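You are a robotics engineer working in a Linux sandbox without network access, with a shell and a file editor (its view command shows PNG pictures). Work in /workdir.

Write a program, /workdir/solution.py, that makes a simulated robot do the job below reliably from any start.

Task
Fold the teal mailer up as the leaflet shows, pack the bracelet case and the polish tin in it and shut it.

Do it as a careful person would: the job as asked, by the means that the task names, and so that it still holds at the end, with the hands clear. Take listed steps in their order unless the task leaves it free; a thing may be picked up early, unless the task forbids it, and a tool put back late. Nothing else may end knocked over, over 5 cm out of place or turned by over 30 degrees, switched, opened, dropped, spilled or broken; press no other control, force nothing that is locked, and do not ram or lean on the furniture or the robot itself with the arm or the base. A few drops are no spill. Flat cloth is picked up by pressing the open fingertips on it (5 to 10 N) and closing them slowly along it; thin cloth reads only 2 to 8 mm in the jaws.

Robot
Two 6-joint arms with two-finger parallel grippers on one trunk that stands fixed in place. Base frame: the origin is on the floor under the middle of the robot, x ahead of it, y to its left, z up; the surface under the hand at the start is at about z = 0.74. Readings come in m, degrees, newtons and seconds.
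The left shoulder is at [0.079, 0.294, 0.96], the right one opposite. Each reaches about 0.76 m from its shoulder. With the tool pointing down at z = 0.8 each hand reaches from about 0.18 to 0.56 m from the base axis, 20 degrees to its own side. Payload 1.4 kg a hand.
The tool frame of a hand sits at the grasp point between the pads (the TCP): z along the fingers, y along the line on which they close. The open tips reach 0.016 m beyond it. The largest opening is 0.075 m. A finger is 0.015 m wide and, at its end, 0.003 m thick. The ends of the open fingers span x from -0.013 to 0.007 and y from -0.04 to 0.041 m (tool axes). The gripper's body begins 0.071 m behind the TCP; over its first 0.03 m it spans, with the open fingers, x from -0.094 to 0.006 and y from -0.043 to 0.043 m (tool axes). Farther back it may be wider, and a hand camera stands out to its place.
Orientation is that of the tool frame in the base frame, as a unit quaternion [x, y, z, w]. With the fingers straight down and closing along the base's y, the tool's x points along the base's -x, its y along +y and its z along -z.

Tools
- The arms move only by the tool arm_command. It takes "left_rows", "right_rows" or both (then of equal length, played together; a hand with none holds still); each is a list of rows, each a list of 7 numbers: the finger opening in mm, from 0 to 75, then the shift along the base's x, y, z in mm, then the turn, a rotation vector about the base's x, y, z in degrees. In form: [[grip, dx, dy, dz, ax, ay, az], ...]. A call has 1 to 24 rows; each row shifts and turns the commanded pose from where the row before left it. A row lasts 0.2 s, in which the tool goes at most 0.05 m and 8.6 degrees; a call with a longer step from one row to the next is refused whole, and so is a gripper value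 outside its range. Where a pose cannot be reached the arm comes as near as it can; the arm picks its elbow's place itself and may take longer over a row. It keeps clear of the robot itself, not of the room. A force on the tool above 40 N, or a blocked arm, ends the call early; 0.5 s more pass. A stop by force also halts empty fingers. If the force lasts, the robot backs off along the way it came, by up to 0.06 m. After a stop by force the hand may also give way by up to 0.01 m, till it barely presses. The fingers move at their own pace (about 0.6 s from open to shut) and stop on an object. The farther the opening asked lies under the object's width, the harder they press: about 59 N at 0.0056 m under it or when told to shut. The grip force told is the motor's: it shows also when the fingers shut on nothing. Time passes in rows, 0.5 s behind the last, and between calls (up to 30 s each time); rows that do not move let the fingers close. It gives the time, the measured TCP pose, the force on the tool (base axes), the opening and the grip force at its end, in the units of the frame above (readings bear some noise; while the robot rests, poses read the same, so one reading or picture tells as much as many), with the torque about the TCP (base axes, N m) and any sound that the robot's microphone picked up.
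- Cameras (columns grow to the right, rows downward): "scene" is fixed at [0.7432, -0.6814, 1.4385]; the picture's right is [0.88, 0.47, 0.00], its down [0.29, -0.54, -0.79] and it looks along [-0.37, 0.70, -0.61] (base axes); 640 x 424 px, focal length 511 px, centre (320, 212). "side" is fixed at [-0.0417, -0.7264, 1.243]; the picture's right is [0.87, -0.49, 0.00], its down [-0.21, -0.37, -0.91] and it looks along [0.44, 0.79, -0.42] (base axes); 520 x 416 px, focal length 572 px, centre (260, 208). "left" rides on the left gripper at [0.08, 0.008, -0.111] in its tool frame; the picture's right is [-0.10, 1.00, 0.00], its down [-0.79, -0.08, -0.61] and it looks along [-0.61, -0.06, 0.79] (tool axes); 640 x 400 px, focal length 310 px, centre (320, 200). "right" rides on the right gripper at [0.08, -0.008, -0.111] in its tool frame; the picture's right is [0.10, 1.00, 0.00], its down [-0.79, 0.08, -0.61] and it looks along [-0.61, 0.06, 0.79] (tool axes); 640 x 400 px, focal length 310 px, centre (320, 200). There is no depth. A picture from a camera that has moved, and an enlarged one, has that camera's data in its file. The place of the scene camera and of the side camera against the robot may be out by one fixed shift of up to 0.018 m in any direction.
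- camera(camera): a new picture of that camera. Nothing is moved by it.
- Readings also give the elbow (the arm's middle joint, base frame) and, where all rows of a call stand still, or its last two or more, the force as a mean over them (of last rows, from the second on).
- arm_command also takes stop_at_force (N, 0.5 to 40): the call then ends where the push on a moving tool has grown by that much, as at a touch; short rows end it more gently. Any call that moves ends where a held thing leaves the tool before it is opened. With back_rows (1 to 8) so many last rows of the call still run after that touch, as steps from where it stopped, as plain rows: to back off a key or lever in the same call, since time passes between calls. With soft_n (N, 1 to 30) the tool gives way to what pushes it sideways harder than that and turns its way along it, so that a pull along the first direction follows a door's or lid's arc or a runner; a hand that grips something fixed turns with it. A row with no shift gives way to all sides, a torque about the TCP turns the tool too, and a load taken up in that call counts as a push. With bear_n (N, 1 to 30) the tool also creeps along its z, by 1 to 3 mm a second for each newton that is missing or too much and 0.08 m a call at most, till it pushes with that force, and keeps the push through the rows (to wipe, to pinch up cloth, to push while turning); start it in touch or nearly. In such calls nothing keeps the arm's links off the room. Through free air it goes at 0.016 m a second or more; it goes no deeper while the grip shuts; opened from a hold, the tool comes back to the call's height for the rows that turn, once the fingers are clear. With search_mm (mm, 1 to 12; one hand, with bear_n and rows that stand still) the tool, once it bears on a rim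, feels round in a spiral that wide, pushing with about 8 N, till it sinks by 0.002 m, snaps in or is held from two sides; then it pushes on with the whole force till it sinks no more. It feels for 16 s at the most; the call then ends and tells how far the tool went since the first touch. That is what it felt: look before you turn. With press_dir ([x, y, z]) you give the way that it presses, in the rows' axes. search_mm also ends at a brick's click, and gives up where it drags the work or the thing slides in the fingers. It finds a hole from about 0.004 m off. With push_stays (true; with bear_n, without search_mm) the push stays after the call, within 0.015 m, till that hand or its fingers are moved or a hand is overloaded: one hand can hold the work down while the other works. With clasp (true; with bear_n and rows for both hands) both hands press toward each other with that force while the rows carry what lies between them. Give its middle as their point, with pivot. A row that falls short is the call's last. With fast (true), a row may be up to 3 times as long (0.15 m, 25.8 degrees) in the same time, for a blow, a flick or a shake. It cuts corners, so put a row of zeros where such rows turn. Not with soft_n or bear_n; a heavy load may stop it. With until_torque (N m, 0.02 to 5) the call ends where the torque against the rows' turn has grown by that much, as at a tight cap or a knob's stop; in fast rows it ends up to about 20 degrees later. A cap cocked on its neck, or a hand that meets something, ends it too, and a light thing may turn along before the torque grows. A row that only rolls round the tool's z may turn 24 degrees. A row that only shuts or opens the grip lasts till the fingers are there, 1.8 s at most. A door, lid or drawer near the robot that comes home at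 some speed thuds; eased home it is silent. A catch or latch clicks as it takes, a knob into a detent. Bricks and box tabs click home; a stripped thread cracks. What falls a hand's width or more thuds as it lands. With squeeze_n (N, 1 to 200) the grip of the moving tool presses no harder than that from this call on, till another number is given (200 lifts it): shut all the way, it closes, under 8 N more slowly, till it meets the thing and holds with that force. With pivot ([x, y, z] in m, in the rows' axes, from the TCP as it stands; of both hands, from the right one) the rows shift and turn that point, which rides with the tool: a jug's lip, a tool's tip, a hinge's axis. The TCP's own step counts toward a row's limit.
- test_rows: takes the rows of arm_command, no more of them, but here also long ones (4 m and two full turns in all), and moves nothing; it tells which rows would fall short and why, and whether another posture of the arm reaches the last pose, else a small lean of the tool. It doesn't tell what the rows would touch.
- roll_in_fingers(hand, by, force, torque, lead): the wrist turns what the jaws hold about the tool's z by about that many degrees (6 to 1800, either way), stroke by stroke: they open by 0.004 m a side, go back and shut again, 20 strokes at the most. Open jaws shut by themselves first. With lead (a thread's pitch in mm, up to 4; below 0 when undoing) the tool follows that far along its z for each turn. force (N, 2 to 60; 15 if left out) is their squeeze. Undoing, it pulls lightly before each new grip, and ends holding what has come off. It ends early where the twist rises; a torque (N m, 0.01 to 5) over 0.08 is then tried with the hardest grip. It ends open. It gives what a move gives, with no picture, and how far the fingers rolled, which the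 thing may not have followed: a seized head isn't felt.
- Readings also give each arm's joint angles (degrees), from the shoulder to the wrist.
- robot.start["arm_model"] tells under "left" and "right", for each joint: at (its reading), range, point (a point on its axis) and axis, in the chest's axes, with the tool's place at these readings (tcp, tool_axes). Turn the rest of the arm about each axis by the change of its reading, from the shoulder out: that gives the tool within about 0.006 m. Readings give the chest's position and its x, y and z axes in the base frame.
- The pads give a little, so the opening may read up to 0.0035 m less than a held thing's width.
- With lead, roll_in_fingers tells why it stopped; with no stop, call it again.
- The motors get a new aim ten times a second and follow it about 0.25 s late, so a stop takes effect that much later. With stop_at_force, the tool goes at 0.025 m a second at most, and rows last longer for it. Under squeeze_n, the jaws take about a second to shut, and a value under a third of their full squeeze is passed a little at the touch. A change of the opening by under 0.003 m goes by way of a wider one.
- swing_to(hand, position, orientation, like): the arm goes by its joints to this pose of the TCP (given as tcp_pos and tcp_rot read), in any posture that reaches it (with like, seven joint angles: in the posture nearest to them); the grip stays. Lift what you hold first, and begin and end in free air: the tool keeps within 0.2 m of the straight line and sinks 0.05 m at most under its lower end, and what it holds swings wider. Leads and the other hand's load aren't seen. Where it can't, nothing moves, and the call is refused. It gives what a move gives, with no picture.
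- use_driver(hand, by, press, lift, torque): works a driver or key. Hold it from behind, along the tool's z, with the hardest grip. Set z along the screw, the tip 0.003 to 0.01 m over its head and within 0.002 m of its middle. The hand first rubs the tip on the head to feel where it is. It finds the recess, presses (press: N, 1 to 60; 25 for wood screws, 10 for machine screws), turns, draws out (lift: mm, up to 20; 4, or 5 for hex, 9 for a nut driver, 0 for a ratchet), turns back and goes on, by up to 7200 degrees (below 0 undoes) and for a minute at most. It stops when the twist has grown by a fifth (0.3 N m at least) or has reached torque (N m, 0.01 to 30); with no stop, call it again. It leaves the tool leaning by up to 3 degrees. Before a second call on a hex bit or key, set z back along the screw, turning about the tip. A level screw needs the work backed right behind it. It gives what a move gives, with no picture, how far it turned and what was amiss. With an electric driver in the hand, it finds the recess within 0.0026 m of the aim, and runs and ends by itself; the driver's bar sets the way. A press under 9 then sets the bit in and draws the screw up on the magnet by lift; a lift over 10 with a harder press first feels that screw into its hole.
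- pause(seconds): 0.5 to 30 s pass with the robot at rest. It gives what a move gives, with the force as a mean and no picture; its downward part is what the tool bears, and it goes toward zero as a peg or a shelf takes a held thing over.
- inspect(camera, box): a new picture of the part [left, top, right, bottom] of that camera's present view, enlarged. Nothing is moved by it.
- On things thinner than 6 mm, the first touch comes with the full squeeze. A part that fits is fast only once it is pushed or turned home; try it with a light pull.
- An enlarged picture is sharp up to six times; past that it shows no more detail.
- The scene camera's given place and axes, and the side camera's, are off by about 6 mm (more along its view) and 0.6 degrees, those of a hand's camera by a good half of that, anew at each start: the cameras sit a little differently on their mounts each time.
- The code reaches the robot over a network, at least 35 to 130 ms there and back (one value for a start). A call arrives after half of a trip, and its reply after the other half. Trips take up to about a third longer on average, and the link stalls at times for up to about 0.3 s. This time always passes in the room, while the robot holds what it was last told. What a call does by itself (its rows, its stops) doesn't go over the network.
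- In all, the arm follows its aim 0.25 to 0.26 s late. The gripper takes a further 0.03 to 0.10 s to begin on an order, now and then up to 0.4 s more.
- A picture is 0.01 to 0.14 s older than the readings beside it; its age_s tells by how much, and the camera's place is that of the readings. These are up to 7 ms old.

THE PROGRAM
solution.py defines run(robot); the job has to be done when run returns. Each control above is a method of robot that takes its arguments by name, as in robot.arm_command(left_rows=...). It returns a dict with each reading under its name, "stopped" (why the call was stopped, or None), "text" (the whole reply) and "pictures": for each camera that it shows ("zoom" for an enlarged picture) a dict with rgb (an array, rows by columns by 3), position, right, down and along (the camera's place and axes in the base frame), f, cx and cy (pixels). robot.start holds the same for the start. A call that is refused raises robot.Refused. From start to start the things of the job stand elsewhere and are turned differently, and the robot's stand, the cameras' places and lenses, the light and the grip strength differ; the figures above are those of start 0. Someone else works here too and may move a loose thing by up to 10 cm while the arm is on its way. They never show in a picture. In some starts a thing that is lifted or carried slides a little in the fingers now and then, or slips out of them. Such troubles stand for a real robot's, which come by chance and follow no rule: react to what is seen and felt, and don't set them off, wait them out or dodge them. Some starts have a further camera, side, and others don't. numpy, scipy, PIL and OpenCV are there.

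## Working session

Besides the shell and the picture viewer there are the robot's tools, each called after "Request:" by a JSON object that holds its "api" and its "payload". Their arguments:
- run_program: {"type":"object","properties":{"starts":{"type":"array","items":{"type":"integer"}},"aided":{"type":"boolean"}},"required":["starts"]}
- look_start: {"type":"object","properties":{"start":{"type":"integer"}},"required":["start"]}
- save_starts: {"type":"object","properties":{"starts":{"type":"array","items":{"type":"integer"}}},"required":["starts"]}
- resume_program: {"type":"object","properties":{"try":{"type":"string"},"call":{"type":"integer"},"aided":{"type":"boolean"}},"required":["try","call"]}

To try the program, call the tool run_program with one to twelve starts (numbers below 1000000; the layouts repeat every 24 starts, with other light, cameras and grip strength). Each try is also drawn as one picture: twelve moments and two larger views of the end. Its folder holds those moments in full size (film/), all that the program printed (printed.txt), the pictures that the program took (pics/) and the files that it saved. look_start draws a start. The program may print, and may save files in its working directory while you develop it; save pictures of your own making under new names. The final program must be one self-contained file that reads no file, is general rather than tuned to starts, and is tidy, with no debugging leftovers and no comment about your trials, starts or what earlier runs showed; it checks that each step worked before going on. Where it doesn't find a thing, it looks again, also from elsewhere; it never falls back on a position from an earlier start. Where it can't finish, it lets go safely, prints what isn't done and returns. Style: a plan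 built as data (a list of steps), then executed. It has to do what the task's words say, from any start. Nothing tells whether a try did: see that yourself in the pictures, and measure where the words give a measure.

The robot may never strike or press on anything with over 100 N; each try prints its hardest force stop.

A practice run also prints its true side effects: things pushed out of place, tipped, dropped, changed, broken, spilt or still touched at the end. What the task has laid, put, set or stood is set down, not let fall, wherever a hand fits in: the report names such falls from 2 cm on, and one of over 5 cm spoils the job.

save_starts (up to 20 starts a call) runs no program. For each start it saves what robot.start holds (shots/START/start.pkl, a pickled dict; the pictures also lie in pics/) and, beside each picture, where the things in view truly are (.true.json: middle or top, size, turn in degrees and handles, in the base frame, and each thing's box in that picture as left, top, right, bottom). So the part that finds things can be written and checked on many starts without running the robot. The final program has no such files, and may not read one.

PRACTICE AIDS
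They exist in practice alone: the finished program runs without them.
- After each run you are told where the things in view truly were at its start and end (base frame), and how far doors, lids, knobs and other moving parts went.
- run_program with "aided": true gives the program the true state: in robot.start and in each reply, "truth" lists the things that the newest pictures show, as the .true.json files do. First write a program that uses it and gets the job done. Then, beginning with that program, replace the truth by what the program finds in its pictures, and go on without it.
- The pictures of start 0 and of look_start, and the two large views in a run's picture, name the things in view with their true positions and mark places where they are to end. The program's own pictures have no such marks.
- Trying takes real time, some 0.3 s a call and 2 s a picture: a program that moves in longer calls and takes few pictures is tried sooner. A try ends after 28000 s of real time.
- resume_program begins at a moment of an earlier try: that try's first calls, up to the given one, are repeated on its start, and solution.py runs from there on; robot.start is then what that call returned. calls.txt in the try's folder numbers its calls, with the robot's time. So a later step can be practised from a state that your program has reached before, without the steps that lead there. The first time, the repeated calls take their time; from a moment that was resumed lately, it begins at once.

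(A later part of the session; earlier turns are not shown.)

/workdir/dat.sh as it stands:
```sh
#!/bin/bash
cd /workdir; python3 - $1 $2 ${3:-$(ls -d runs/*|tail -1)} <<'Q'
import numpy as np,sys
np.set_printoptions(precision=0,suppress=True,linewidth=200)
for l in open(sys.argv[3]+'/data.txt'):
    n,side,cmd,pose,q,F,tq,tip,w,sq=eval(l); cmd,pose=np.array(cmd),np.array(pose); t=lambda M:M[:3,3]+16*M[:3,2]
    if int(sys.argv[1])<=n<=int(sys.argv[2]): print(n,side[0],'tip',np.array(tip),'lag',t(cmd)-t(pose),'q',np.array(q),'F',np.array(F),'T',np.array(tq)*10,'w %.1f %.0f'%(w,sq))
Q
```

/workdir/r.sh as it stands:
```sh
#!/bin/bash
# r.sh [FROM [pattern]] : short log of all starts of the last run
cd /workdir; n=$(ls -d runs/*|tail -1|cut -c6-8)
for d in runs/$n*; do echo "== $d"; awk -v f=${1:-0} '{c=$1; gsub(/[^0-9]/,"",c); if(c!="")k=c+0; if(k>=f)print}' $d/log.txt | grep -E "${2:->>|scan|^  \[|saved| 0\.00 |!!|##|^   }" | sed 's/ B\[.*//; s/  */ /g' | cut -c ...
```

```bash
cd /workdir; cat src/a_geom.py src/b_robot.py src/y_dev.py exp/lib.py
```

```text
"""Fold the teal mailer, pack the bracelet case and the polish tin, and shut it.

Lengths are in mm and angles in degrees. The mailer's own frame lies in the middle of its floor:
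N points to the side nearer the robot, V towards the lid and Z up.
"""
import cv2
import numpy as np
from scipy.optimize import least_squares
from scipy.spatial.transform import Rotation

N, V, Z = np.eye(3)
TABLE = 740.0
HALF_CARD = 0.8
TIP = np.array([0.0, 0.0, 16.0])


# ---------------------------------------------------------------- geometry

def sind(a):
    return np.sin(np.radians(a))


def cosd(a):
    return np.cos(np.radians(a))


def unit(v):
    v = np.asarray(v, float)
    return v / (np.linalg.norm(v, axis=-1, keepdims=True) + 1e-12)


def rot(vector):
    return cv2.Rodrigues(np.radians(np.asarray(vector, float)))[0]


def rotvec(R):
    return np.degrees(Rotation.from_matrix(R).as_rotvec())


def frame(R=np.eye(3), p=(0, 0, 0)):
    M = np.eye(4)
    M[:3, :3], M[:3, 3] = R, p
    return M


def inv(M):
    return frame(M[:3, :3].T, -M[:3, :3].T @ M[:3, 3])


def apply(M, points):
    return np.asarray(points, float) @ M[:3, :3].T + M[:3, 3]


def about(centre, vector, shift=0):
    """The motion that turns by a rotation vector about a point and then shifts."""
    R, centre = rot(vector), np.asarray(centre, float)
    return frame(R, centre - R @ centre + shift)


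def steps(first, last, size):
    return np.linspace(first, last, int(abs(last - first) / size) + 2)


def gap(points, point):
    """Level distance from the convex hull of some points to another; below zero inside."""
    return -cv2.pointPolygonTest(cv2.convexHull(np.float32(points[:, :2])), (float(point[0]), float(point[1])), True)


def hand(at, bulk, along=-Z, side=None, opening=0):
    """Tool pose with the fingertips at a point, pointing along a direction, the wrist's bulk towards another.

    With a side, it is the pad of the finger on that side that lies at the point.
    """
    z = unit(along)
    x = unit(np.dot(bulk, z) * z - bulk)
    R = np.array([x, np.cross(z, x), z]).T
    pad = 0 if side is None else np.sign(R[:, 1] @ side) * opening / 2
    return frame(R, np.asarray(at, float) - R @ (TIP + [0, pad, 0]))


def lean(towards, angle):
    """Direction of fingers that point down and, by an angle, towards a level direction."""
    return np.asarray(towards) * sind(angle) - Z * cosd(angle)


# ---------------------------------------------------------------- the robot

class Trouble(Exception):
    """A step could not be done."""


class Bump(Trouble):
    """A move was stopped by force."""


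class Arm:
    JOINTS = [0, 1, 3, 4, 5, 6]
    STIFFNESS = np.array([70, 70, 70, 35, 10, 10.0])
    EASY_RANGE = np.array([[-140, -80, 36, -83, 10, -113], [160, 110, 141, 83, 170, 113]])

    def __init__(self, name, start):
        model = start['arm_model'][name]
        chest = frame(np.array(start['chest axes']).T, np.array(start['chest position']) * 1000)
        self.name, self.side = name, 1 if name == 'left' else -1
        self.zero = np.array(model['at'])[self.JOINTS]
        self.points = apply(chest, np.array(model['point'])[self.JOINTS] * 1000)
        self.axes = unit(np.array(model['axis'])[self.JOINTS] @ chest[:3, :3].T)
        self.read(start)
        self.home, self.command, self.grip = self.pose.copy(), self.pose.copy(), 75.0
        self.easy_joints, self.shoulder = self.joints, self.points[0]
        self.lens_shift, self.load = np.zeros(3), None

    def read(self, reply):
        def get(key):
            return np.array(reply[f'{self.name}_{key}'])
        self.pose = frame(Rotation.from_quat(get('tcp_rot')).as_matrix(), get('tcp_pos') * 1000)
        self.joints = get('joint angles')[self.JOINTS]
        self.force, self.torque = get('wrist_force'), get('wrist_torque')
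        self.width, self.squeeze = float(get('width')) * 1000, float(get('grasp_force'))

    def chain(self, joints):
        """Tool pose, joint axes and points on them at these joint angles."""
        M, axes, points = np.eye(4), [], []
        for axis, point, turn in zip(self.axes, self.points, joints - self.zero):
            axes.append(M[:3, :3] @ axis)
            points.append(apply(M, point))
            M = M @ about(point, axis * turn)
        return M @ self.home, np.array(axes), np.array(points)

    def solve(self, goal, joints):
        """Joint angles for a tool pose, and whether they reach it."""
        for _ in range(30):
            M, axes, points = self.chain(joints)
            error = np.r_[goal[:3, 3] - M[:3, 3], 200 * cv2.Rodrigues(goal[:3, :3] @ M[:3, :3].T)[0].ravel()]
            if np.abs(error).max() < 0.05:
                break
            J = np.c_[np.cross(axes, M[:3, 3] - points), 200 * axes].T
            step = np.degrees(np.linalg.solve(J.T @ J + 25 * np.eye(6), J.T @ error))
            joints = joints + step * min(1, 25 / np.abs(step).max())
        return joints, np.abs(error).max() < 1

    def margin(self, *poses):
        """Degrees that the joints have to spare at the worst of these tool poses."""
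        least, joints = np.inf, self.easy_joints
        for pose in poses:
            joints, reached = self.solve(pose, joints)
            if not reached:
                return -90.0
            least = min(least, (joints - self.EASY_RANGE[0]).min(), (self.EASY_RANGE[1] - joints).min())
        return least


class Link:
    """Calls to the robot; keeps the arms' readings and commanded poses."""

    def __init__(self, robot):
        self.robot = robot
        self.arms = {name: Arm(name, robot.start) for name in ('left', 'right')}
        self.text, self.clicks = '', 0

    def call(self, control, **arguments):
        reply = getattr(self.robot, control)(**arguments)
        if 'left_tcp_pos' in reply:
            self.text = reply['text']
            self.clicks += sum(line.count('click') for line in self.text.splitlines() if line.startswith('heard'))
            for arm in self.arms.values():
                arm.read(reply)
        return reply

    def picture(self, camera, box=None):
        if box is None:
            reply = self.call('camera', camera=camera)
        else:
            reply = self.call('inspect', camera=camera, box=[int(b) for b in box])
        return View(next(iter(reply['pictures'].values())))

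    def follow(self, ways, step=35, turn=8, **options):
        """Lead each arm through its list of (commanded pose, opening); what cannot be reached is skipped."""
        paths, setbacks = {arm: self.divide(arm, way, step, turn) for arm, way in ways.items()}, 0
        while any(paths.values()) and setbacks < 4:
            count = min(24, max(map(len, paths.values())))
            parts = {arm: (path + (path[-1:] or [(arm.command, arm.grip)]) * count)[:count] for arm, path in paths.items()}
            paths = {arm: path[count:] for arm, path in paths.items()}
            if not self.play(parts, options):
                paths = {arm: self.divide(arm, self.remainder(arm, parts[arm]) + path, step, turn) for arm, path in paths.items()}
                setbacks += 1

    @staticmethod
    def distance(A, B, step, turn):
        return max(np.linalg.norm(B[:3, 3] - A[:3, 3]) / step, np.linalg.norm(rotvec(B[:3, :3] @ A[:3, :3].T)) / turn)

    def divide(self, arm, way, step, turn):
        path, last, grip = [], arm.command, arm.grip
        for pose, opening in way:
            count = int(self.distance(last, pose, step, turn)) + 1
            spin, shift = rotvec(pose[:3, :3] @ last[:3, :3].T), pose[:3, 3] - last[:3, 3]
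            for s in np.arange(1, count + 1) / count:
                path.append((about(last[:3, 3], s * spin, s * shift) @ last, grip + s * (opening - grip)))
            last, grip = pose, opening
        return path

    def remainder(self, arm, part):
        reached = int(np.argmin([self.distance(arm.command, pose, 1, 0.3) for pose, _ in part]))
        return part[min(reached + 2 * ('out of reach' in self.text), len(part) - 1):]

    def play(self, parts, options):
        """One call; False if it ended early without a bump."""
        rows = {}
        for arm, part in parts.items():
            rows[arm.name + '_rows'] = [
                [float(x) for x in (np.clip(grip, 0, 75), *(B[:3, 3] - A[:3, 3]), *rotvec(B[:3, :3] @ A[:3, :3].T))]
                for A, (B, grip) in zip([arm.command] + [pose for pose, _ in part], part)]
        stopped = self.call('arm_command', **rows, **options)['stopped']
        short, whole = 'out of reach' in self.text, True
        for arm, part in parts.items():
            arm.command, arm.grip = part[-1]
            if stopped or short and self.distance(arm.command, arm.pose, 14, 4) > 1:
                arm.command, whole = arm.pose.copy(), False
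        if stopped and 'left the tool' not in stopped and 'stop_at_force' not in options:
            raise Bump(stopped)
        return whole or 'stop_at_force' in options


import pickle,io,base64,time
np.set_printoptions(precision=1,suppress=True,linewidth=200)
LOG=open('log.txt','w'); CALLS=[0]; TRUTH={}; JOB=[None]; ROBOT=[None]; OVER=[True]
def log(*a):
    print(*[np.round(x,1) if isinstance(x,(np.ndarray,float)) else x for x in a],file=LOG); LOG.flush()
def short(n): return ''.join(w[0] for w in n.split()) if ' ' in n else n
class Spy:
    Refused=Exception
    def __init__(s,r): s.r=r; s.start=r.start; s.Refused=r.Refused; ROBOT[0]=s
    def __getattr__(s,name):
        def f(**k):
            r=getattr(s.r,name)(**k); CALLS[0]+=1; j=JOB[0]
            if r.get('truth'):
                t=r['truth']; t=t['things'] if isinstance(t,dict) else t
                if r.get('pictures'): TRUTH['new']={x['name']:x for x in t}; TRUTH.update(TRUTH['new'])
            ex=[l for l in r['text'].split('\n') if not l.startswith(('time:','left_','right_','chest ','stops so far','left joints allow','right joints allow','truth'))]
            if ex and name not in('camera','inspect'): log('  [%d]'%CALLS[0],' | '.join(ex)[:230])
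            if 'time' in r: TRUTH['time']=r['time']
            return r
        return f
def true_angles(j,new=True):
    nf={'right':'near','left':'far'} if j.state.mirror[1,1]>0 else {'right':'far','left':'near'}; out={}
    for n,x in (TRUTH.get('new',{}) if new else TRUTH).items():
        if n.startswith('teal mailer ') and 'now' in x:
            w=n[12:].replace('lid flap','flap').replace('lid wing','wing').split(); w[0]=nf.get(w[0],w[0]); out[' '.join(w)]=x['now']
    return out
_play=Link.play
def play(s,parts,*a):
    try: return _play(s,parts,*a)
    finally:
        j=JOB[0]
        for arm in parts: open('data.txt','a').write(repr([CALLS[0],arm.name,parts[arm][-1][0].tolist(),arm.pose.tolist(),arm.joints.tolist(),arm.force.tolist(),arm.torque.tolist(),apply(j.pose(arm),TIP).tolist(),arm.width,arm.squeeze])+'\n')
Link.play=play
_update=Tracker.update; SEEN={}
def update(s,view,camera):
    j=JOB[0]; arm=s.link.arms.get(camera); before=j.pose(arm) if arm else None; p0=s['place']; sh=_update(s,view,camera); ta=true_angles(j); txt=[]
    for n in CREASES:
        if n in ta and (abs(ta[n]-SEEN.get(n,0))>1.5 or abs(ta[n]-s[n])>4) and s.sigma(n)<15: txt.append('%s=%.0f/%.0f~%.0f'%(short(n),ta[n],s[n],s.sigma(n))); SEEN[n]=ta[n]
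    m=TRUTH.get('new',{}).get('teal mailer')
    if m:
        tr=np.array([(m['yaw']+90)%180-90,m['centre'][0]*1000,m['centre'][1]*1000]); txt.append('B%s err%s'%(tr.round(),(s['place']-tr).round()))
        if m['tilt']: txt.append('TILT %s'%m['tilt'])
    if arm: now=j.pose(arm); txt.append('d%s %.1f'%((apply(now,TIP)-apply(before,TIP)).round(),np.linalg.norm(rotvec(now[:3,:3]@before[:3,:3].T))))
    log(CALLS[0],camera,'%.2f'%sh,*txt)
    if OVER[0]:
        i,p,n,o,J=s.linearise(view,camera); im=np.uint8(view.rgb[...,::-1]).copy(); im[view.hidden>0]//=2
        for q,f in zip(p,o): cv2.circle(im,tuple(np.int32(q*8)),7,(0,0,255) if f else (0,255,255),-1,cv2.LINE_AA,3)
        cv2.imwrite('o%03d_%s.png'%(CALLS[0],camera),im[::-1,::-1] if arm else im)
    return sh
Tracker.update=update
def peek(j,tag,arm=None,at=None,half=170,cam='scene'):
    at=(apply(j.pose(arm),TIP) if arm else np.zeros(3)) if at is None else np.array(at,float)
    cam=cam if cam in j.fixed else 'scene'; v=j.fixed[cam]; P=apply(j.state.place(),at); p=v.project(P); w=half*v.focal/v.depth(P)
    view=j.link.picture(cam,[*np.maximum(p-[w,.66*w],0),*np.minimum(p+[w,.66*w],v.size)]); cv2.imwrite('v%03d_%s.png'%(CALLS[0],tag),np.uint8(view.rgb[...,::-1]))
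    ta=true_angles(j); txt=['%s=%.0f'%(short(n),x) for n,x in ta.items() if abs(x-SEEN.get(n,0))>1.5]; SEEN.update(ta); m=TRUTH.get('new',{}).get('teal mailer',{})
    log(CALLS[0],'>>',tag,*txt,'tilt %s'%m['tilt'] if m.get('tilt') else '',*(('F',(j.state.place()[:3,:3].T@arm.force).round(),'tip',apply(j.pose(arm),TIP).round(),'w',arm.width) if arm else ()))
Hands.peek=peek
Hands.peek_scan=lambda j,n,b,m:log('   scan',short(n),b,'true',true_angles(j,False).get(n),'margin',m)
def cheat(j):
    for n,x in true_angles(j,False).items(): j.state.expect(n,x,1)
def begin(robot,cls):
    j=JOB[0]=cls(Spy(robot)); return j
def save(j):
    class P(pickle.Pickler):
        def persistent_id(s,o):
            if o is ROBOT[0]: return 'robot'
            if isinstance(o,type) and globals().get(o.__name__) is o and o.__module__==Hands.__module__: return o.__name__
            if o is red_tint or o is blue_tint: return o.__name__
            if isinstance(o,np.ndarray) and o.size>50000 and o.dtype!=bool: return 'none'
    with open(f'state{CALLS[0]}.pkl','wb') as f: j.table.grid=None; P(f).dump((j,CALLS[0],SEEN)); j.table.grid=Table().grid
    log('saved',CALLS[0],'t',TRUTH.get('time'))
def restore(robot):
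    spy=Spy(robot)
    class U(pickle.Unpickler):
        def persistent_load(s,p): return spy if p=='robot' else None if p=='none' else globals()[p]
    j,CALLS[0],seen=U(io.BytesIO(base64.b64decode(STATE))).load(); SEEN.update(seen); JOB[0]=j
    if hasattr(j,'table'): j.table.grid=Table().grid
    return j
def peek_thing(j,t,score):
    x=TRUTH.get('new',{}).get(t.name); p=t.pose[:3,3]
    log('   thing',t.name[:3],'%.2f'%score,p[:2].round(),*(('err',(p-np.array(x['centre'])*1000-[0,0,8.5]).round(),'tilt',x['tilt']) if x else ()))
Hands.peek_thing=peek_thing
def steps_run(j,first=0,last=99):
    import traceback
    for i,(what,action,check,tries) in enumerate(PLAN):
        if first<=i<=last:
            log('##',i,what,'t=%.0f'%TRUTH.get('time',0)); c=CALLS[0]
            try: r=carry_out(j,action,check,tries)
            except Exception: r=traceback.format_exc()
            if CALLS[0]>c and not r: save(j)
            if r: log('!! FAILED',i,what,r); print('FAILED',i,what,r[-300:]); return False
    return True
_scan=Tracker.scan
def scan(s,view,camera,name,angles):
    j=JOB[0]; r=j.link.robot; j.link.robot=None
    keep={k:getattr(view,k) for k in('pose','given','focal','centre','size')}
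    pickle.dump((dict(x=s.x,P=s.P,pivot=s.pivot,mirror=s.mirror),{n:a.__dict__ for n,a in s.link.arms.items()},keep,cv2.imencode('.png',np.uint8(view.rgb+.5))[1],camera,name,true_angles(j,False)),open('scan%03d.pkl'%CALLS[0],'wb'))
    j.link.robot=r; return _scan(s,view,camera,name,angles)
Tracker.scan=scan
def resync(j,robot,call):
    CALLS[0]=call
    for a in j.link.arms.values(): a.read(robot.start); a.command=a.pose.copy(); a.grip=a.width
def adopt(old):
    j=Job.__new__(Job); j.__dict__.update(old.__dict__); JOB[0]=j; j.table=Table(); j.done=set(); j.attempt=0; j.edge=300
    j.things={'bracelet case':Thing('bracelet case',125,42,red_tint),'polish tin':Thing('polish tin',52,52,blue_tint)}
    j.link.clicks=2
    for n,a in j.link.arms.items():
        a.side=1 if n=='left' else -1; a.load=None; a.shoulder=a.points[0]; a.easy_joints=np.array([0,20,90,70,90,0.])
    for v in j.fixed.values(): v.given=v.pose
    return j
```

```bash
cd /workdir; cat src/c_card.py src/d_track.py
```

```text
# ---------------------------------------------------------------- pictures and the mailer's shape

def sample(image, pixels):
    flat = pixels.reshape(-1, 2).astype(np.float32)
    grid = np.r_[flat, np.zeros((-len(flat) % 1000 or 1000, 2), np.float32)].reshape(-1, 1000, 2)
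    values = cv2.remap(image, grid[..., 0], grid[..., 1], cv2.INTER_LINEAR, borderValue=0)
    return values.reshape(-1, *image.shape[2:])[:len(flat)].reshape(pixels.shape[:-1] + image.shape[2:])


def level_grid(corner, cell, shape, z):
    x, y = np.mgrid[:shape[0], :shape[1]] * cell
    return np.dstack([corner[0] + x, corner[1] + y, np.full(shape, float(z))])


class View:
    def __init__(self, picture):
        U, _, W = np.linalg.svd(np.array([picture['right'], picture['down'], picture['along']], float).T)
        self.pose = self.given = frame(U @ W, np.array(picture['position']) * 1000)
        self.focal, self.centre = picture['f'], np.array([picture['cx'], picture['cy']]) - 0.5
        self.rgb = cv2.GaussianBlur(picture['rgb'].astype(np.float32), (0, 0), 0.7)
        self.size = np.array(self.rgb.shape[1::-1])
        red, green, blue = self.rgb.transpose(2, 0, 1)
        self.teal = (np.minimum(green, 1.1 * blue) - red) / (green + 25)

    def project(self, points):
        local = apply(inv(self.pose), points)
        return self.centre + self.focal * local[..., :2] / np.maximum(local[..., 2:], 1)

    def depth(self, points):
        return apply(inv(self.pose), points)[..., 2]

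    def rays(self, pixels):
        pixels = np.asarray(pixels, float)
        local = np.concatenate([(pixels - self.centre) / self.focal, np.ones(pixels.shape[:-1] + (1,))], -1)
        return local @ self.pose[:3, :3].T

    def on_level(self, pixels, z):
        rays = self.rays(pixels)
        return self.pose[:3, 3] + rays * (z - self.pose[2, 3]) / np.minimum(rays[..., 2:], -1e-6)

    def hide(self, hulls):
        """Mark the pixels that convex clouds of points may cover."""
        self.hidden = np.zeros(self.teal.shape, np.uint8)
        for points in hulls:
            points = points[self.depth(points) > 15]
            if len(points) > 2:
                cv2.fillConvexPoly(self.hidden, cv2.convexHull(np.int32(self.project(points).clip(-9999, 9999))), 1)
        self.hidden = cv2.dilate(self.hidden, np.ones((7, 7), np.uint8)).astype(np.float32)

    def evidence(self, pixels, normals, outer, offsets):
        """How much it looks like the rim of a teal panel at each offset along each normal (0 to 1)."""
        if not hasattr(self, 'tensor'):
            logs = np.log(self.rgb + 12)
            gx, gy = (cv2.Sobel(logs, cv2.CV_32F, *d, scale=1 / 8) for d in ((1, 0), (0, 1)))
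            self.tensor = cv2.GaussianBlur(np.dstack([(gx * gx).mean(2), (gx * gy).mean(2), (gy * gy).mean(2)]), (0, 0), 0.8)
        line, step = pixels[:, None] + offsets[:, None] * normals[:, None], normals[:, None]
        xx, xy, yy = sample(self.tensor, line).transpose(2, 0, 1)
        nx, ny = normals.T[..., None]
        across = np.maximum(xx * nx * nx + 2 * xy * nx * ny + yy * ny * ny, 0)
        strength = np.sqrt(across) * (across / (xx + yy + 1e-6)) ** 3
        inside = np.clip((sample(self.teal, line - 3.5 * step) - 0.1) / 0.08, 0, 1)
        outside = np.clip((0.18 - sample(self.teal, line + 4 * step)) / 0.08, 0, 1)
        peaks = strength * (strength >= cv2.dilate(strength, np.ones((1, 3), np.uint8)))
        return np.clip((peaks - 0.012) / 0.03, 0, 1) * inside * np.where(outer[:, None], outside, 0.8)

    def rim(self, pixels, normals):
        """Offsets along the normals at which the colour from inside has half given way."""
        offsets = np.arange(-4, 3.1, 0.25)
        colours = np.log(sample(self.rgb, pixels[:, None] + offsets[:, None] * normals[:, None]) + 12)
        change = np.linalg.norm(colours - colours[:, :3].mean(1, keepdims=True), axis=2)
        return offsets[(change > 0.5 * change.max(1, keepdims=True)).argmax(1)] - 0.125


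def panels():
    """Name: (parent, point on the hinge, its axis, outline), all in the flat blank."""
    def across(half):
        return half + [(-n, v) for n, v in half[::-1]]
    table = {
        'floor': (None, None, None, across([(86, -64.5), (86, 64.5)])),
        'front wall': ('floor', -64.5 * V, -N, across([(85, -121.7), (85, -64.5)])),
        'wall top': ('front wall', -121.7 * V, -N, across([(83.5, -126.4), (83.5, -121.7)])),
        'inner wall': ('wall top', -126.4 * V, -N, across([(81.5, -182.6), (83.4, -126.4)])),
        'back wall': ('floor', 64.5 * V, N, across([(85, 64.5), (85, 121.4)])),
        'lid': ('back wall', 121.4 * V, N, across([(82.3, 121.4), (82.3, 243.5)])),
        'flap': ('lid', 243.5 * V, N, across([(79, 243.5), (67.5, 292.5)]))}
    side = np.array([(86, -62.2), (143, -62.2), (143, 62.2), (86, 62.2)])
    ear = np.array([(87.6, 62.2), (141.6, 62.2), (141.6, 103), (131.7, 121.9), (87.6, 121.9)])
    wing = np.array([(82.3, 125.8), (93.5, 128.4), (102, 133.6), (110.7, 141.8), (118.4, 152.4), (126.8, 166.1),
                     (134, 182), (134, 218.4), (82.3, 238.9)])
    for which, s in (('near', 1), ('far', -1)):
        table[which + ' side'] = ('floor', 86 * s * N, -s * V, side * [s, 1])
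        table[which + ' front ear'] = (which + ' side', -62.2 * V, -N, ear * [s, -1])
        table[which + ' back ear'] = (which + ' side', 62.2 * V, N, ear * [s, 1])
        table[which + ' wing'] = ('lid', 82.3 * s * N, -s * V, wing * [s, 1])
    return table


PANELS = panels()
CREASES = list(PANELS)[1:]


class Card:
    """Points along the rims of the panels and of the slots, and which of them a camera can see."""

    def __init__(self):
        self.borders, lines = [], []
        for index, (_, _, _, outline) in enumerate(PANELS.values()):
            outline, border = np.array(outline, float), []
            for a, b in zip(outline, np.roll(outline, -1, 0)):
                normal = unit([b[1] - a[1], a[0] - b[0]])
                normal *= np.sign(normal @ (a - outline.mean(0)))
                border.append([*normal, -normal @ a])
                lines.append((index, a, b, normal, False))
            self.borders.append(np.array(border))
        for s in (1, -1):
            lines.append((0, np.array([33.0 * s, -59.3]), np.array([64.0 * s, -59.3]), np.array([0, -1.0]), True))
        rows = [(*(a + (b - a) * (i + 0.5) / count), 0, *normal, 0, index, line, slot)
                for line, (index, a, b, normal, slot) in enumerate(lines)
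                for count in [int(np.linalg.norm(b - a) / 3.5)] if count > 1 for i in range(count)]
        rows = np.array([r for r in rows if not (r[1] < -182 and 30 < abs(r[0]) < 67)])
        self.points, self.normals = rows[:, :3], rows[:, 3:6]
        self.panel, self.line, self.slot = rows[:, 6].astype(int), rows[:, 7].astype(int), rows[:, 8] > 0
        self.carries = np.array([[self.hangs_on(panel, crease) for panel in PANELS] for crease in CREASES])

    def hangs_on(self, panel, crease):
        return panel is not None and (panel == crease or self.hangs_on(PANELS[panel][0], crease))

    @staticmethod
    def frames(place, angles):
        frames = {'floor': place}
        for name, angle in zip(CREASES, angles):
            parent, point, axis, _ = PANELS[name]
            frames[name] = frames[parent] @ about(point, axis * angle)
        return np.array(list(frames.values()))

    def first_hit(self, frames, eye, rays):
        depths = []
        for M, border in zip(frames, self.borders):
            origin, local = apply(inv(M), eye), rays @ M[:3, :3]
            t = (np.sign(origin[2]) * HALF_CARD - origin[2]) / np.where(abs(local[:, 2]) < 1e-9, 1e-9, local[:, 2])
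            spots = origin + t[:, None] * local
            depths.append(np.where((t > 0) & ((spots[:, :2] @ border[:, :2].T + border[:, 2]).max(1) < 0), t, np.inf))
        return np.min(depths, 0), np.argmin(depths, 0)

    def rims(self, view, frames):
        """The rim points that should show as edges: index, place, pixel, normal there, and if the room lies beyond."""
        M, eye = frames[self.panel], view.pose[:3, 3]
        up = M[:, :3, 2]
        X = np.einsum('nij,nj->ni', M[:, :3, :3], self.points) + M[:, :3, 3]
        X += up * HALF_CARD * np.sign(np.sum(up * (eye - X), 1, keepdims=True))
        out = np.einsum('nij,nj->ni', M[:, :3, :3], self.normals)
        pixels, depth = view.project(X), view.depth(X)
        tangent = view.project(X + np.cross(out, up)) - pixels
        normals = unit(tangent[:, ::-1] * [1, -1])
        normals *= np.sign(np.sum((view.project(X + out) - pixels) * normals, 1, keepdims=True))
        (_, inner), (beyond, other), (farther, _) = (
            self.first_hit(frames, eye, view.rays(pixels + d * normals)) for d in (-4, 2.5, 6))
        bent = abs(np.sum(up * frames[other, :3, 2], 1)) < 0.85
        edge = np.isinf(beyond) | (beyond > depth - 5) & (bent | (beyond > depth + 12))
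        edge |= self.slot & (other == 0) & (view.focal > 1.1 * depth)
        shown = (depth > 30) & ((pixels > 6) & (pixels < view.size - 7)).all(1) & (sample(view.hidden, pixels) < 0.5)
        index = np.flatnonzero(shown & edge & (inner == self.panel))
        return index, X[index], pixels[index], normals[index], (np.isinf(beyond) & np.isinf(farther))[index]


CARD = Card()


def box(xs, ys, zs):
    return np.array([(x, y, z) for x in xs for y in ys for z in zs], float)


def gripper_hulls(width):
    hulls = [box((-94, 14), (-64, 64), (-56, -105))]
    for s in (1, -1):
        def ring(back, thick, z):
            return box((7, back), (s * (width / 2 - 1), s * (width / 2 + thick)), (z,))
        hulls += [np.r_[ring(-7, 4, 17), ring(-30, 8, -10)], np.r_[ring(-30, 8, -10), ring(-94, 26, -56)]]
    return hulls


# ---------------------------------------------------------------- where everything is

class Tracker:
    """One Kalman estimate of the joints' offsets, the cameras' errors, the mailer's place and its creases."""
    PARTS = {'left': [2.5] * 6, 'right': [2.5] * 6,
             'left slack': [0.25] * 3 + [1.2] * 3, 'right slack': [0.25] * 3 + [1.2] * 3,
             'scene': [0.5] * 3 + [9] * 3, 'side': [0.5] * 3 + [9] * 3,
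             'place': [2, 25, 25], 'creases': [0.01] * len(CREASES)}
    DOUBT = 15

    def __init__(self, link):
        self.link = link
        ends = np.cumsum([len(sigmas) for sigmas in self.PARTS.values()])
        self.at = {name: np.arange(end - len(sigmas), end) for (name, sigmas), end in zip(self.PARTS.items(), ends)}
        self.at.update({name: self.at['creases'][i:i + 1] for i, name in enumerate(CREASES)})
        self.x = np.zeros(ends[-1])
        self.P = np.diag(np.concatenate(list(self.PARTS.values())) ** 2.0)
        self.pivot = {name: np.zeros(3) for name in link.arms}
        self.mirror = np.eye(4)
        self.random = np.random.default_rng(0)

    def __getitem__(self, name):
        values = self.x[self.at[name]]
        return values if len(values) > 1 else float(values[0])

    def sigma(self, name):
        return float(np.sqrt(np.diag(self.P)[self.at[name]].max()))

    def expect(self, name, value, sigma):
        at = self.at[name]
        self.x[at] = value
        self.P[at, :] = self.P[:, at] = 0
        self.P[at, at] = np.square(sigma)

    def loosen(self, name, sigma):
        self.P[self.at[name], self.at[name]] += np.square(sigma)

    def place(self, values=None):
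        """The mailer's frame in the base frame; it is left-handed if the lid lies to the robot's left."""
        yaw, x, y = self['place'] if values is None else values
        return frame(rot(yaw * Z), (x, y, TABLE + HALF_CARD)) @ np.diag([-1, -self.mirror[1, 1], 1, 1])

    def slack(self, arm):
        values = self[arm.name + ' slack']
        return about(self.pivot[arm.name], values[:3], values[3:])

    def tool(self, arm):
        """Where the tool truly is, in the base frame."""
        true, read = arm.chain(arm.joints + self[arm.name])[0], arm.chain(arm.joints)[0]
        return self.slack(arm) @ true @ inv(read) @ arm.pose

    def command(self, arm, goal, force=None, contact=TIP):
        """The pose to command so that the tool truly gets to a goal, bearing a force at a point of its own."""
        goal = inv(self.slack(arm)) @ goal
        joints, _ = arm.solve(goal, arm.joints + self[arm.name])
        true, axes, points = arm.chain(joints)
        if force is not None:
            give = np.cross(axes, apply(true, contact) - points) @ force / 1000 / arm.STIFFNESS
            for i in (5, 4, 3):
                goal = about(points[i], -np.degrees(give[i]) * axes[i]) @ goal
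            goal = frame(p=-give[:3] @ np.cross(axes[:3], points[3] - points[:3]) - 0.3 * force) @ goal
        return arm.chain(joints - self[arm.name])[0] @ inv(true) @ goal

    def aim_view(self, view, camera):
        """Put a picture's camera where it is believed to be; list the state's screws that move it."""
        if camera not in self.link.arms:
            centre, values = view.given[:3, 3], self[camera]
            view.pose = about(centre, values[:3], values[3:]) @ view.given
            return self.free_screws(camera, centre)
        arm = self.link.arms[camera]
        view.pose = self.tool(arm) @ frame(p=arm.lens_shift) @ inv(arm.pose) @ view.given
        _, axes, points = arm.chain(arm.joints + self[camera])
        return list(zip(self.at[camera], axes, points)) + self.free_screws(camera + ' slack', self.pivot[camera])

    def free_screws(self, name, centre):
        return list(zip(self.at[name], [*np.eye(3)] * 2, [centre] * 3 + [None] * 3))

    def robot_hulls(self, camera):
        hulls = []
        for arm in self.link.arms.values():
            parts = gripper_hulls(arm.width) + ([arm.load] if arm.load is not None else [])
            if arm.name != camera:
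                parts += [box((-135, -5), (-40, 40), (-100, -230)), box((0, 100), (-22, 22), (-90, -140))]
                joints, cube = arm.chain(arm.joints + self[arm.name])[2], box(*[(-38, 38)] * 3)
                hulls += [np.r_[a + cube, b + cube] for a, b in zip(joints[1:4], joints[2:5])]
            hulls += [apply(self.tool(arm), part) for part in parts]
        return hulls

    def prepare(self, view, camera):
        screws = self.aim_view(view, camera)
        view.hide(self.robot_hulls(camera))
        return screws

    def linearise(self, view, camera):
        """The visible rim points, and how far each moves along its normal with each part of the state."""
        screws = self.prepare(view, camera)
        place = self.place()
        frames = CARD.frames(place, self['creases'])
        rims = CARD.rims(view, frames)
        doubtful = CARD.carries[[self.sigma(name) > self.DOUBT for name in CREASES]].any(0)
        index, X, pixels, normals, outer = (values[~doubtful[CARD.panel[rims[0]]]] for values in rims)
        slope = np.stack([np.sum((view.project(X + 0.1 * d) - pixels) * normals, 1) * 10 for d in np.eye(3)], 1)

        def column(axis, point):
            return slope @ axis if point is None else np.radians(np.sum(slope * np.cross(axis, X - point), 1))
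        J = np.zeros((len(index), len(self.x)))
        for i, axis, point in screws:
            J[:, i] = -column(axis, point)
        for i, axis, point in zip(self.at['place'], (Z, N, V), (place[:3, 3], None, None)):
            J[:, i] = column(axis, point)
        for k, name in enumerate(CREASES):
            M, (_, point, axis, _) = frames[k + 1], PANELS[name]
            turn = column(M[:3, :3] @ axis * self.mirror[1, 1], apply(M, point))
            J[:, self.at[name][0]] = turn * CARD.carries[k, CARD.panel[index]]
        return index, pixels, normals, outer, J

    def search(self, view, pixels, normals, outer, A, start, spread):
        """Cross-entropy search for the whitened state that lays the rims on the picture's edges."""
        _, sizes, basis = np.linalg.svd(A, full_matrices=False)
        basis = basis[sizes * spread > 0.4 * np.sqrt(min(len(A), 30))]
        if not len(basis):
            return start
        effect, origin = A @ basis.T, basis @ start
        reach = int(np.clip(3.2 * spread * np.linalg.norm(effect, axis=1).max(), 8, 110))
        found = view.evidence(pixels, normals, outer, np.arange(-reach, reach + 1.0)).astype(np.float32)
        levels = np.array([cv2.GaussianBlur(cv2.dilate(found, np.ones((1, 2 * w + 1), np.uint8)), (4 * w + 1, 1), 0.7 * w)
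                           for w in (1, 2, 4, 8, 16)])
        levels[..., [0, -1]] = 0
        mean, cov, rows = np.zeros(len(basis)), np.eye(len(basis)) * spread ** 2, np.arange(len(A))
        for _ in range(12):
            tries = self.random.multivariate_normal(mean, cov, 500)
            offsets = tries @ effect.T
            level = np.clip(np.log2(0.3 * offsets.std(0) + 1e-3), 0, 4).round().astype(int)
            hits = levels[level, rows, np.clip(offsets.round().astype(int) + reach, 0, 2 * reach)]
            best = tries[np.argsort(0.5 * np.sum((origin + tries) ** 2, 1) - 0.35 * hits.sum(1))[:45]]
            mean, cov = best.mean(0), 0.75 * np.atleast_2d(np.cov(best.T)) + 0.25 * cov
        return start + mean @ basis

    def update(self, view, camera):
        """Fit the mailer's rims to a picture. A poor fit is dropped. Returns the share of the rims that were found."""
        if camera in self.link.arms:
            self.expect(camera + ' slack', 0, self.PARTS[camera + ' slack'])
            self.loosen(camera, 0.08)
            self.pivot[camera] = apply(self.tool(self.link.arms[camera]), TIP)
        values, vectors = np.linalg.eigh(self.P)
        root, prior, state = vectors * np.sqrt(values.clip(0)), self.x.copy(), np.zeros(len(self.x))
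        for spread in (1.3, 0.4, 0, 0, 0):
            index, pixels, normals, outer, J = self.linearise(view, camera)
            if len(index) < 25:
                self.x = prior
                return 0.0
            A = J @ root
            if spread:
                state = self.search(view, pixels, normals, outer, A, state, spread)
            else:
                offsets = np.arange(-5, 5.1)
                found = view.evidence(pixels, normals, outer, offsets) * np.exp(-offsets ** 2 / 30)
                error = offsets[found.argmax(1)]
                error = error + view.rim(pixels + error[:, None] * normals, normals)
                good, line = (found.max(1) > 0.25) & (abs(error) < 3.5), CARD.line[index]
                count = np.bincount(line, good)
                good &= ((count >= 3) & (count > 0.45 * np.bincount(line)))[line]
                blur = 0.25 + 0.3 * np.linalg.norm(J[:, self.at['place'][1:]], axis=1)
                weight = good / (0.5 + count[line] * blur ** 2 / 3) / (1 + (error / 1.5) ** 2)
                information = np.eye(len(state)) + A.T @ (A * weight[:, None])
                state = np.linalg.solve(information, A.T @ (weight * (error + A @ state)))
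            self.x = prior + root @ state
        share = float(np.mean(good & (abs(error) < 2)))
        if share < 0.45 or good.sum() < 20:
            self.x = prior
            return 0.0
        self.P = root @ np.linalg.solve(information, root.T)
        return share

    def scan(self, view, camera, name, angles):
        """How well a fitted picture agrees with each of these angles of a crease."""
        self.aim_view(view, camera)
        scores, creases = [], self['creases'].copy()
        for angle in angles:
            creases[CREASES.index(name)] = angle
            _, _, pixels, normals, outer = CARD.rims(view, CARD.frames(self.place(), creases))
            offsets = np.arange(-5, 5.1)
            found = view.evidence(pixels, normals, outer, offsets) * np.exp(-offsets ** 2 / 60)
            scores.append(np.sum(found.max(1) - 0.4))
        return np.array(scores)

    def find_lens(self, arm):
        """Shift a hand's camera on its mount so that it sees the open fingertips where they are."""
        view = self.link.picture(arm.name, (200, 115, 440, 215))
        view.pose = mount = inv(arm.pose) @ view.pose
        tips, seen = [np.array([5.5, s * (arm.width / 2 + 1.3), 15.6]) for s in (-1, 1)], []
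        for tip in tips:
            left, top = np.maximum(np.int32(view.project(tip)) - 70, 0)
            window = view.rgb[top:top + 170, left:left + 140].max(2)
            dark = np.uint8(window < np.percentile(window, (5, 60)).mean())
            _, labels, stats, _ = cv2.connectedComponentsWithStats(dark)
            finger = labels == 1 + stats[1:, 4].argmax()
            row = np.flatnonzero(finger.any(1))[0]
            seen.append([left + np.nonzero(finger[row:row + 3])[1].mean(), top + row - 0.5])

        def errors(shift):
            view.pose = frame(p=shift) @ mount
            return np.r_[(view.project(tips) - seen).ravel(), shift / 4]
        fit = least_squares(errors, np.zeros(3))
        good = np.abs(fit.fun[:4]).max() < 4 and np.abs(fit.x).max() < 11
        if good:
            arm.lens_shift = fit.x
        return good

    def find_mailer(self, view, camera, mirrors, near):
        """Match the mailer's silhouette, as it would look near a place, all over the table: (score, mirror, yaw, x, y)."""
        self.prepare(view, camera)
        cell, corner = 4.0, np.array([-50.0, -700.0])
        grid = level_grid(corner, cell, (260, 350), TABLE)
        pixels = view.project(grid)
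        known = sample(1 - view.hidden, pixels) * (view.depth(grid) > 50)
        seen = np.float32(known * np.clip((sample(view.teal, pixels) - 0.13) / 0.05, -1, 1))
        best = (-np.inf,)
        for mirror in mirrors:
            for yaw in range(-48, 49, 3):
                place = frame(rot(yaw * Z), (*near, TABLE)) @ np.diag([-1, -mirror, 1, 1])
                shape = np.zeros((165, 165), np.uint8)
                for M, (_, _, _, outline) in zip(CARD.frames(place, self['creases']), PANELS.values()):
                    corners = view.on_level(view.project(apply(M, np.pad(outline, ((0, 0), (0, 1))))), TABLE)
                    cv2.fillPoly(shape, [np.int32(((corners[:, :2] - near) / cell + 82).clip(-999, 999)[:, ::-1] * 8)], 1, shift=3)
                pattern = np.float32(2.0 * shape - cv2.dilate(shape, np.ones((13, 13), np.uint8)))
                _, score, _, (j, i) = cv2.minMaxLoc(cv2.matchTemplate(seen, pattern, cv2.TM_CCORR) / np.abs(pattern).sum())
                best = max(best, (score, mirror, yaw, *(corner + cell * (np.array([i, j]) + 82))))
        return best


class Table:
    """Which spots of the table have been seen bare, and where its near edge runs."""
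    CELL, CORNER, SHAPE = 3.0, np.array([90.0, -600.0]), (190, 400)

    def __init__(self):
        self.grid = level_grid(self.CORNER, self.CELL, self.SHAPE, TABLE)
        self.bare = np.zeros(self.SHAPE, bool)
        self.edges = []

    def add(self, view, mailer_x):
        pixels, (x, y, _) = view.project(self.grid), self.grid.transpose(2, 0, 1)
        known = (sample(1 - view.hidden, pixels) > 0.99) & (view.depth(self.grid) > 50) & (sample(view.teal, pixels) < 0.1)
        known = cv2.erode(np.uint8(known), np.ones((7, 3), np.uint8)) > 0
        colour = np.log(sample(view.rgb, pixels) + 12)
        surely = known & (abs(x - mailer_x) < 80) & (abs(y) < 450)
        if surely.sum() < 300:
            return
        odd = colour - np.median(colour[surely], 0)
        bare = known & (abs(odd.mean(2)) < 0.3) & (np.ptp(odd, axis=2) < 0.12)
        self.bare |= bare
        behind = np.roll(bare, -3, 0) & np.roll(bare, -7, 0) & known
        step = abs(np.roll(colour, -2, 0) - np.roll(colour, 2, 0)).max(2) > 0.1
        share = (step & behind).sum(1) / (behind.sum(1) + 20) * (x[:, 0] < mailer_x - 50)
        if share.max() > 0.45:
            last = np.flatnonzero(share > 0.45)[-1]
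            near = slice(max(last - 4, 0), last + 2)
            self.edges.append((np.average(x[near, 0], weights=share[near]), (step & behind)[near].sum()))

    def edge(self):
        if not self.edges:
            return float(self.grid[(self.bare.sum(1) > 60).argmax(), 0, 0])
        xs, weights = np.array(self.edges).T
        support = (abs(xs[:, None] - xs) < 15) * weights
        return float(np.average(xs, weights=support[support.sum(1).argmax()]))

    def covered(self, points):
        """The share of these points at which the table was not seen bare."""
        i, j = np.int32((points[:, :2] - self.CORNER) / self.CELL).clip(0, np.array(self.SHAPE) - 1).T
        return 1 - self.bare[i, j].mean()


def red_tint(red, green, blue):
    excess = red - np.maximum(green, blue)
    return excess * (excess > 0.35 * red + 8) * (abs(green - blue) < 0.25 * excess + 10)


def blue_tint(red, green, blue):
    excess = blue - np.maximum(red, green)
    return excess * (excess > 0.14 * blue + 6)


class Thing:
    """A flat thing to be packed, known by the colour and shape of its top."""
    HEIGHT = 17

    def __init__(self, name, length, width, tint):
        self.name, self.length, self.width, self.tint = name, length, width, tint
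        self.round = length == width
        turns = np.arange(0, 360, 15)
        self.outline = (np.c_[cosd(turns), sind(turns), 0 * turns] if self.round
                        else np.array([(1, 1, 0), (-1, 1, 0), (-1, -1, 0), (1, -1, 0)])) * [length / 2, width / 2, 0]
        self.pose, self.in_hand, self.ruled_out = None, None, []

    def footprint(self):
        return apply(self.pose, self.outline)

    def match(self, view, plane, span, cell, yaws):
        """The best place for the top in a plane, and its score: about the share of the top that is seen there."""
        count = int(2 * span / cell) + 1
        grid = apply(plane, level_grid(np.array([-span, -span]), cell, (count, count), 0))
        pixels = view.project(grid)
        known = sample(1 - view.hidden, pixels) * (view.depth(grid) > 30)
        tint = self.tint(*sample(view.rgb, pixels).transpose(2, 0, 1)) * known
        for point in self.ruled_out:
            tint *= np.linalg.norm(grid - point, axis=2) > 45
        if np.count_nonzero(tint) * cell ** 2 < 250:
            return 0.0, plane
        top = np.uint8(tint > 0.5 * np.percentile(tint[tint > 0], 70))
        for contour in cv2.findContours(top, cv2.RETR_EXTERNAL, cv2.CHAIN_APPROX_SIMPLE)[0]:
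            cv2.fillConvexPoly(top, cv2.convexHull(contour), 1)
        seen, half, best = np.float32(known * (2.0 * top - 1)), int((0.53 * self.length + 10) / cell), (0.0, plane)
        for yaw in [0] if self.round else yaws:
            corners = (self.outline @ rot(yaw * Z).T)[:, 1::-1] * (0.88 if self.round else 0.98) / cell + half
            inside = cv2.fillPoly(np.zeros((2 * half + 1,) * 2, np.uint8), [np.int32(corners * 16)], 1, shift=4)
            ring = cv2.dilate(inside, np.ones((int(12 / cell) | 1,) * 2, np.uint8)) - inside
            scores = (cv2.matchTemplate(seen, np.float32(inside), cv2.TM_CCORR)
                      - cv2.matchTemplate(np.float32(top), np.float32(ring), cv2.TM_CCORR)) / inside.sum()
            _, score, _, (j, i) = cv2.minMaxLoc(cv2.GaussianBlur(scores, (0, 0), 1.5 / cell))
            if score > best[0]:
                best = score, plane @ frame(rot(yaw * Z), ((i + half) * cell - span, (j + half) * cell - span, 0))
        return best

    def spot(self, view, near=(450, 0), span=660):
        """Look for the thing lying at the table's level: (score, pose)."""
        score, pose = self.match(view, frame(p=(*near, TABLE + self.HEIGHT)), span, 3, range(0, 180, 6))
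        return self.match(view, pose, 95, 1, range(-5, 6)) if score > 0.25 else (0.0, pose)
```

```bash
cd /workdir; ls runs/063_start8 | head -100 | tr '\n' ' '; ./r.sh 496; ./dat.sh 518 560
```

```text
calls.txt data.txt film film.png log.txt o380_scene.png o395_right.png o400_right.png o419_right.png o420_scene.png o421_side.png o426_right.png o436_scene.png o441_right.png o451_scene.png o482_left.png o483_scene.png o484_left.png o495_left.png o498_left.png o502_right.png o518_scene.png o520_right.png o526_left.png o545_left.png o546_scene.png o547_side.png o549_right.png o555_left.png o556_scene.png o557_side.png o558_left.png o575_left.png pics printed.txt scan395.pkl scan419.pkl scan420.pkl scan421.pkl scan546.pkl scan547.pkl scan575.pkl solution.py state395.pkl state421.pkl state451.pkl state496.pkl state518.pkl state575.pkl v391_peak.png v404_under.png v415_peak.png v432_up.png v447_up.png v491_set.png v505_a90.png v507_a112.png v509_a133.png v512_a152.png v514_a170.png v530_straddle.png v534_bent.png v536_in.png v539_home.png v544_end.png v560_straddle.png v564_bent.png v566_in.png v569_home.png v574_end.png == runs/063_start8
505 >> a90 lid=13 bw=76 nbe=89 F [ 8. 4. -1.] tip [ 3. 81. 161.] w 0.0
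507 >> a112 lid=22 bw=90 F [ 9. 6. -0.] tip [ 2. 27. 156.] w 0.0
509 >> a133 lid=45 F [4. 3. 0.] tip [ 1. -7. 134.] w 0.0
512 >> a152 lid=68 F [6. 4. 1.] tip [ -0. -27. 104.] w 0.0
514 >> a170 lid=86 flap=42 F [6. 4. 1.] tip [ -1. -36. 75.] w 0.0
saved 518 t 729.8
## 23 tuck the flap in and shut the lid t=730
 [527] left hand out of reach, approached as far as the arm can: row 2 (row 2: the arm would meet the other arm; short by 0.011 m and 0.0 degrees)
 [528] left hand out of reach, approached as far as the arm can: row 1 (row 1: the arm would meet the other arm; short by 0.014 m and 0.0 degrees)
530 >> straddle bw=86 lid=72 F [2. 0. 0.] tip [ 1. -36. 93.] w 70.9
534 >> bent bw=90 lid=78 flap=55 F [3. 1. 0.] tip [ 0. -22. 89.] w 47.1
 trim [ -2.6 -13.3 3.6] [-0.1 -4.1 0.1] [-6.1 10.5 -6.9] [-2.3 6.2 -3.1]
536 >> in lid=86 flap=37 F [-0. 1. 3.] tip [ -0. -28. 78.] w 46.6
539 >> home lid=90 bw=89 flap=13 F [ 4. -3. 11.] tip [ -2. -33. 62.] w 56.8
544 >> end flap=26 lid=57 bw=84 
545 left 0.00 nbe=89/85~0
 scan lid 92.5 true 56.8 margin 2.1
 scan lid 55.0 true 56.8 margin 23.9
555 left 0.00 bw=58/84~0 lid=47/57~1
556 scene 0.00 bw=58/84~0 lid=47/57~1
558 left 0.00 bw=58/84~0 lid=47/57~1
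560 >> straddle lid=58 flap=116 F [-2. 1. 0.] tip [ 1. -35. 87.] w 63.6
564 >> bent lid=44 bw=49 fbe=87 flap=69 F [-2. 1. -0.] tip [ 0. -22. 88.] w 45.4
 trim [ -2. -13. 4.8] [-0.4 -2.9 1.1] [-5.6 10. -8. ] [-0.6 6. -4.8]
566 >> in F [-2. -0. 2.] tip [ -2. -29. 73.] w 45.4
569 >> home lid=78 bw=14 nbe=85 fw=91 F [ 2. -1. 2.] tip [ -5. -35. 44.] w 56.3
574 >> end lid=51 bw=21 
 scan lid 95.0 true 50.8 margin 6.5
saved 575 t 808.9
519 r tip [ -1.  95. 176.] lag [-2.  4.  2.] q [31. 51. 49. 68. 63. 28.] F [-11.  -4.  -3.] T [ 0. -1.  0.] w 0.0 41
521 r tip [-3. 93. 51.] lag [-3.  2. -3.] q [31. 56. 67. 44. 63. 28.] F [ 0. -1. -0.] T [-0.  1.  0.] w 0.0 42
522 r tip [-1. 75. 49.] lag [-1.  3. -1.] q [33. 58. 64. 44. 64. 30.] F [-4. -2.  2.] T [1. 0. 0.] w 0.0 42
523 r tip [-1. 73. 49.] lag [-3.  4. -1.] q [33. 58. 64. 44. 64. 30.] F [ 2. -0.  1.] T [0. 0. 1.] w 0.0 41
524 l tip [   2. -111.  178.] lag [ 2. -3. -0.] q [ 21.  24.  88.  66. 115.  27.] F [-5.  3. -1.] T [-1. -0. -1.] w 70.9 0
525 l tip [  0. -22. 169.] lag [ 1. -4. -1.] q [ 32.  38.  70.  76. 115.  39.] F [-6.  5. -2.] T [-0. -1. -0.] w 70.9 0
527 l tip [  1. -18. 160.] lag [  5.  21. -58.] q [ 32.  38.  71.  75. 115.  40.] F [ 1. -0.  1.] T [ 0.  0. -0.] w 70.9 0
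528 l tip [  1. -18. 160.] lag [  5.  21. -58.] q [ 32.  38.  71.  75. 115.  40.] F [ 0. -0.  0.] T [0. 0. 0.] w 70.9 0
529 l tip [  1. -36.  93.] lag [2. 2. 4.] q [23. 28. 98. 45. 98. 30.] F [-2. -0.  0.] T [1. 0. 1.] w 70.9 0
531 l tip [  4. -28.  87.] lag [  3. -10.   6.] q [ 19.  25. 104.  38.  88.  28.] F [3. 0. 2.] T [1. 1. 0.] w 63.9 1
531 r tip [ 5. 62. 53.] lag [-3. 11.  4.] q [34. 59. 62. 46. 63. 32.] F [-2. -4. -0.] T [ 0. -0.  0.] w 0.0 42
532 l tip [  0. -18.  90.] lag [2. 1. 4.] q [ 15.  23. 108.  32.  78.  25.] F [ 6. -2. -0.] T [1. 0. 0.] w 53.0 0
532 r tip [ 4. 61. 53.] lag [0. 6. 1.] q [34. 60. 61. 46. 62. 32.] F [-1. -1.  1.] T [-1.  0. -0.] w 0.0 42
533 l tip [  0. -22.  89.] lag [2. 2. 4.] q [ 13.  22. 110.  29.  74.  24.] F [-3. -1.  0.] T [ 0. -0.  0.] w 47.1 0
533 r tip [ 2. 62. 51.] lag [ 2.  2. -1.] q [34. 60. 61. 45. 62. 32.] F [-3. -2.  0.] T [-1.  0. -1.] w 0.0 42
535 l tip [ -0. -28.  78.] lag [ 1.  4. -4.] q [  6.  23. 116.  20.  61.  20.] F [ 0. -0.  3.] T [1. 2. 0.] w 46.6 0
537 l tip [ -1. -36.  68.] lag [-1.  3. -0.] q [ 18.  26. 107.  31.  88.  26.] F [-3.  0.  1.] T [-0. -0. -0.] w 56.4 0
538 l tip [ -2. -33.  62.] lag [  1.   3. -21.] q [ 23.  31. 101.  38.  98.  29.] F [-4.  3. 11.] T [-2.  2. -1.] w 56.8 0
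540 r tip [  4.  92. 132.] lag [ 4. -0.  6.] q [32. 52. 56. 60. 63. 28.] F [-8. -4. -3.] T [ 1. -1.  0.] w 0.0 42
542 l tip [  4. -40. 155.] lag [3. 2. 8.] q [ 23.  25.  89.  59. 100.  29.] F [-1.  2. -3.] T [-0. -0. -1.] w 57.0 0
543 l tip [  39. -196.  164.] lag [1. 0. 5.] q [ -5.  14. 102.  60.  88.  -4.] F [ 0. -1. -1.] T [0. 0. 0.] w 57.0 0
543 r tip [120. 477. 168.] lag [-2. -2.  1.] q [-10.  14. 101.  66.  88.  -9.] F [ 5. -1.  1.] T [0. 0. 0.] w 0.0 42
548 r tip [  0.  93. 178.] lag [ 0.  3. -0.] q [34. 55. 41. 71. 64. 31.] F [-8. -6. -3.] T [ 0. -1.  0.] w 0.0 41
550 r tip [-1. 91. 51.] lag [-1.  1. -3.] q [34. 59. 62. 45. 64. 32.] F [-2. -1.  3.] T [-1.  0.  0.] w 0.0 42
551 r tip [-1. 74. 50.] lag [-1.  2. -2.] q [36. 61. 59. 46. 64. 33.] F [-6. -4.  0.] T [ 0. -0.  0.] w 0.0 42
552 r tip [ 1. 73. 49.] lag [-0.  3. -3.] q [36. 61. 59. 46. 64. 34.] F [-2. -2.  0.] T [0. 0. 0.] w 0.0 41
553 l tip [   4. -117.  155.] lag [ 4. -0.  2.] q [  7.  15. 102.  51.  97.  13.] F [-5.  1. -1.] T [-0.  1. -0.] w 63.8 0
554 l tip [  2. -32. 145.] lag [ 3. -5.  3.] q [21. 22. 94. 54. 99. 27.] F [-6.  4. -1.] T [-0. -0. -1.] w 63.4 0
559 l tip [  1. -35.  87.] lag [ 2. -0.  5.] q [ 14.  23. 108.  36.  89.  20.] F [ 2. -1.  0.] T [1. 1. 0.] w 63.6 0
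```

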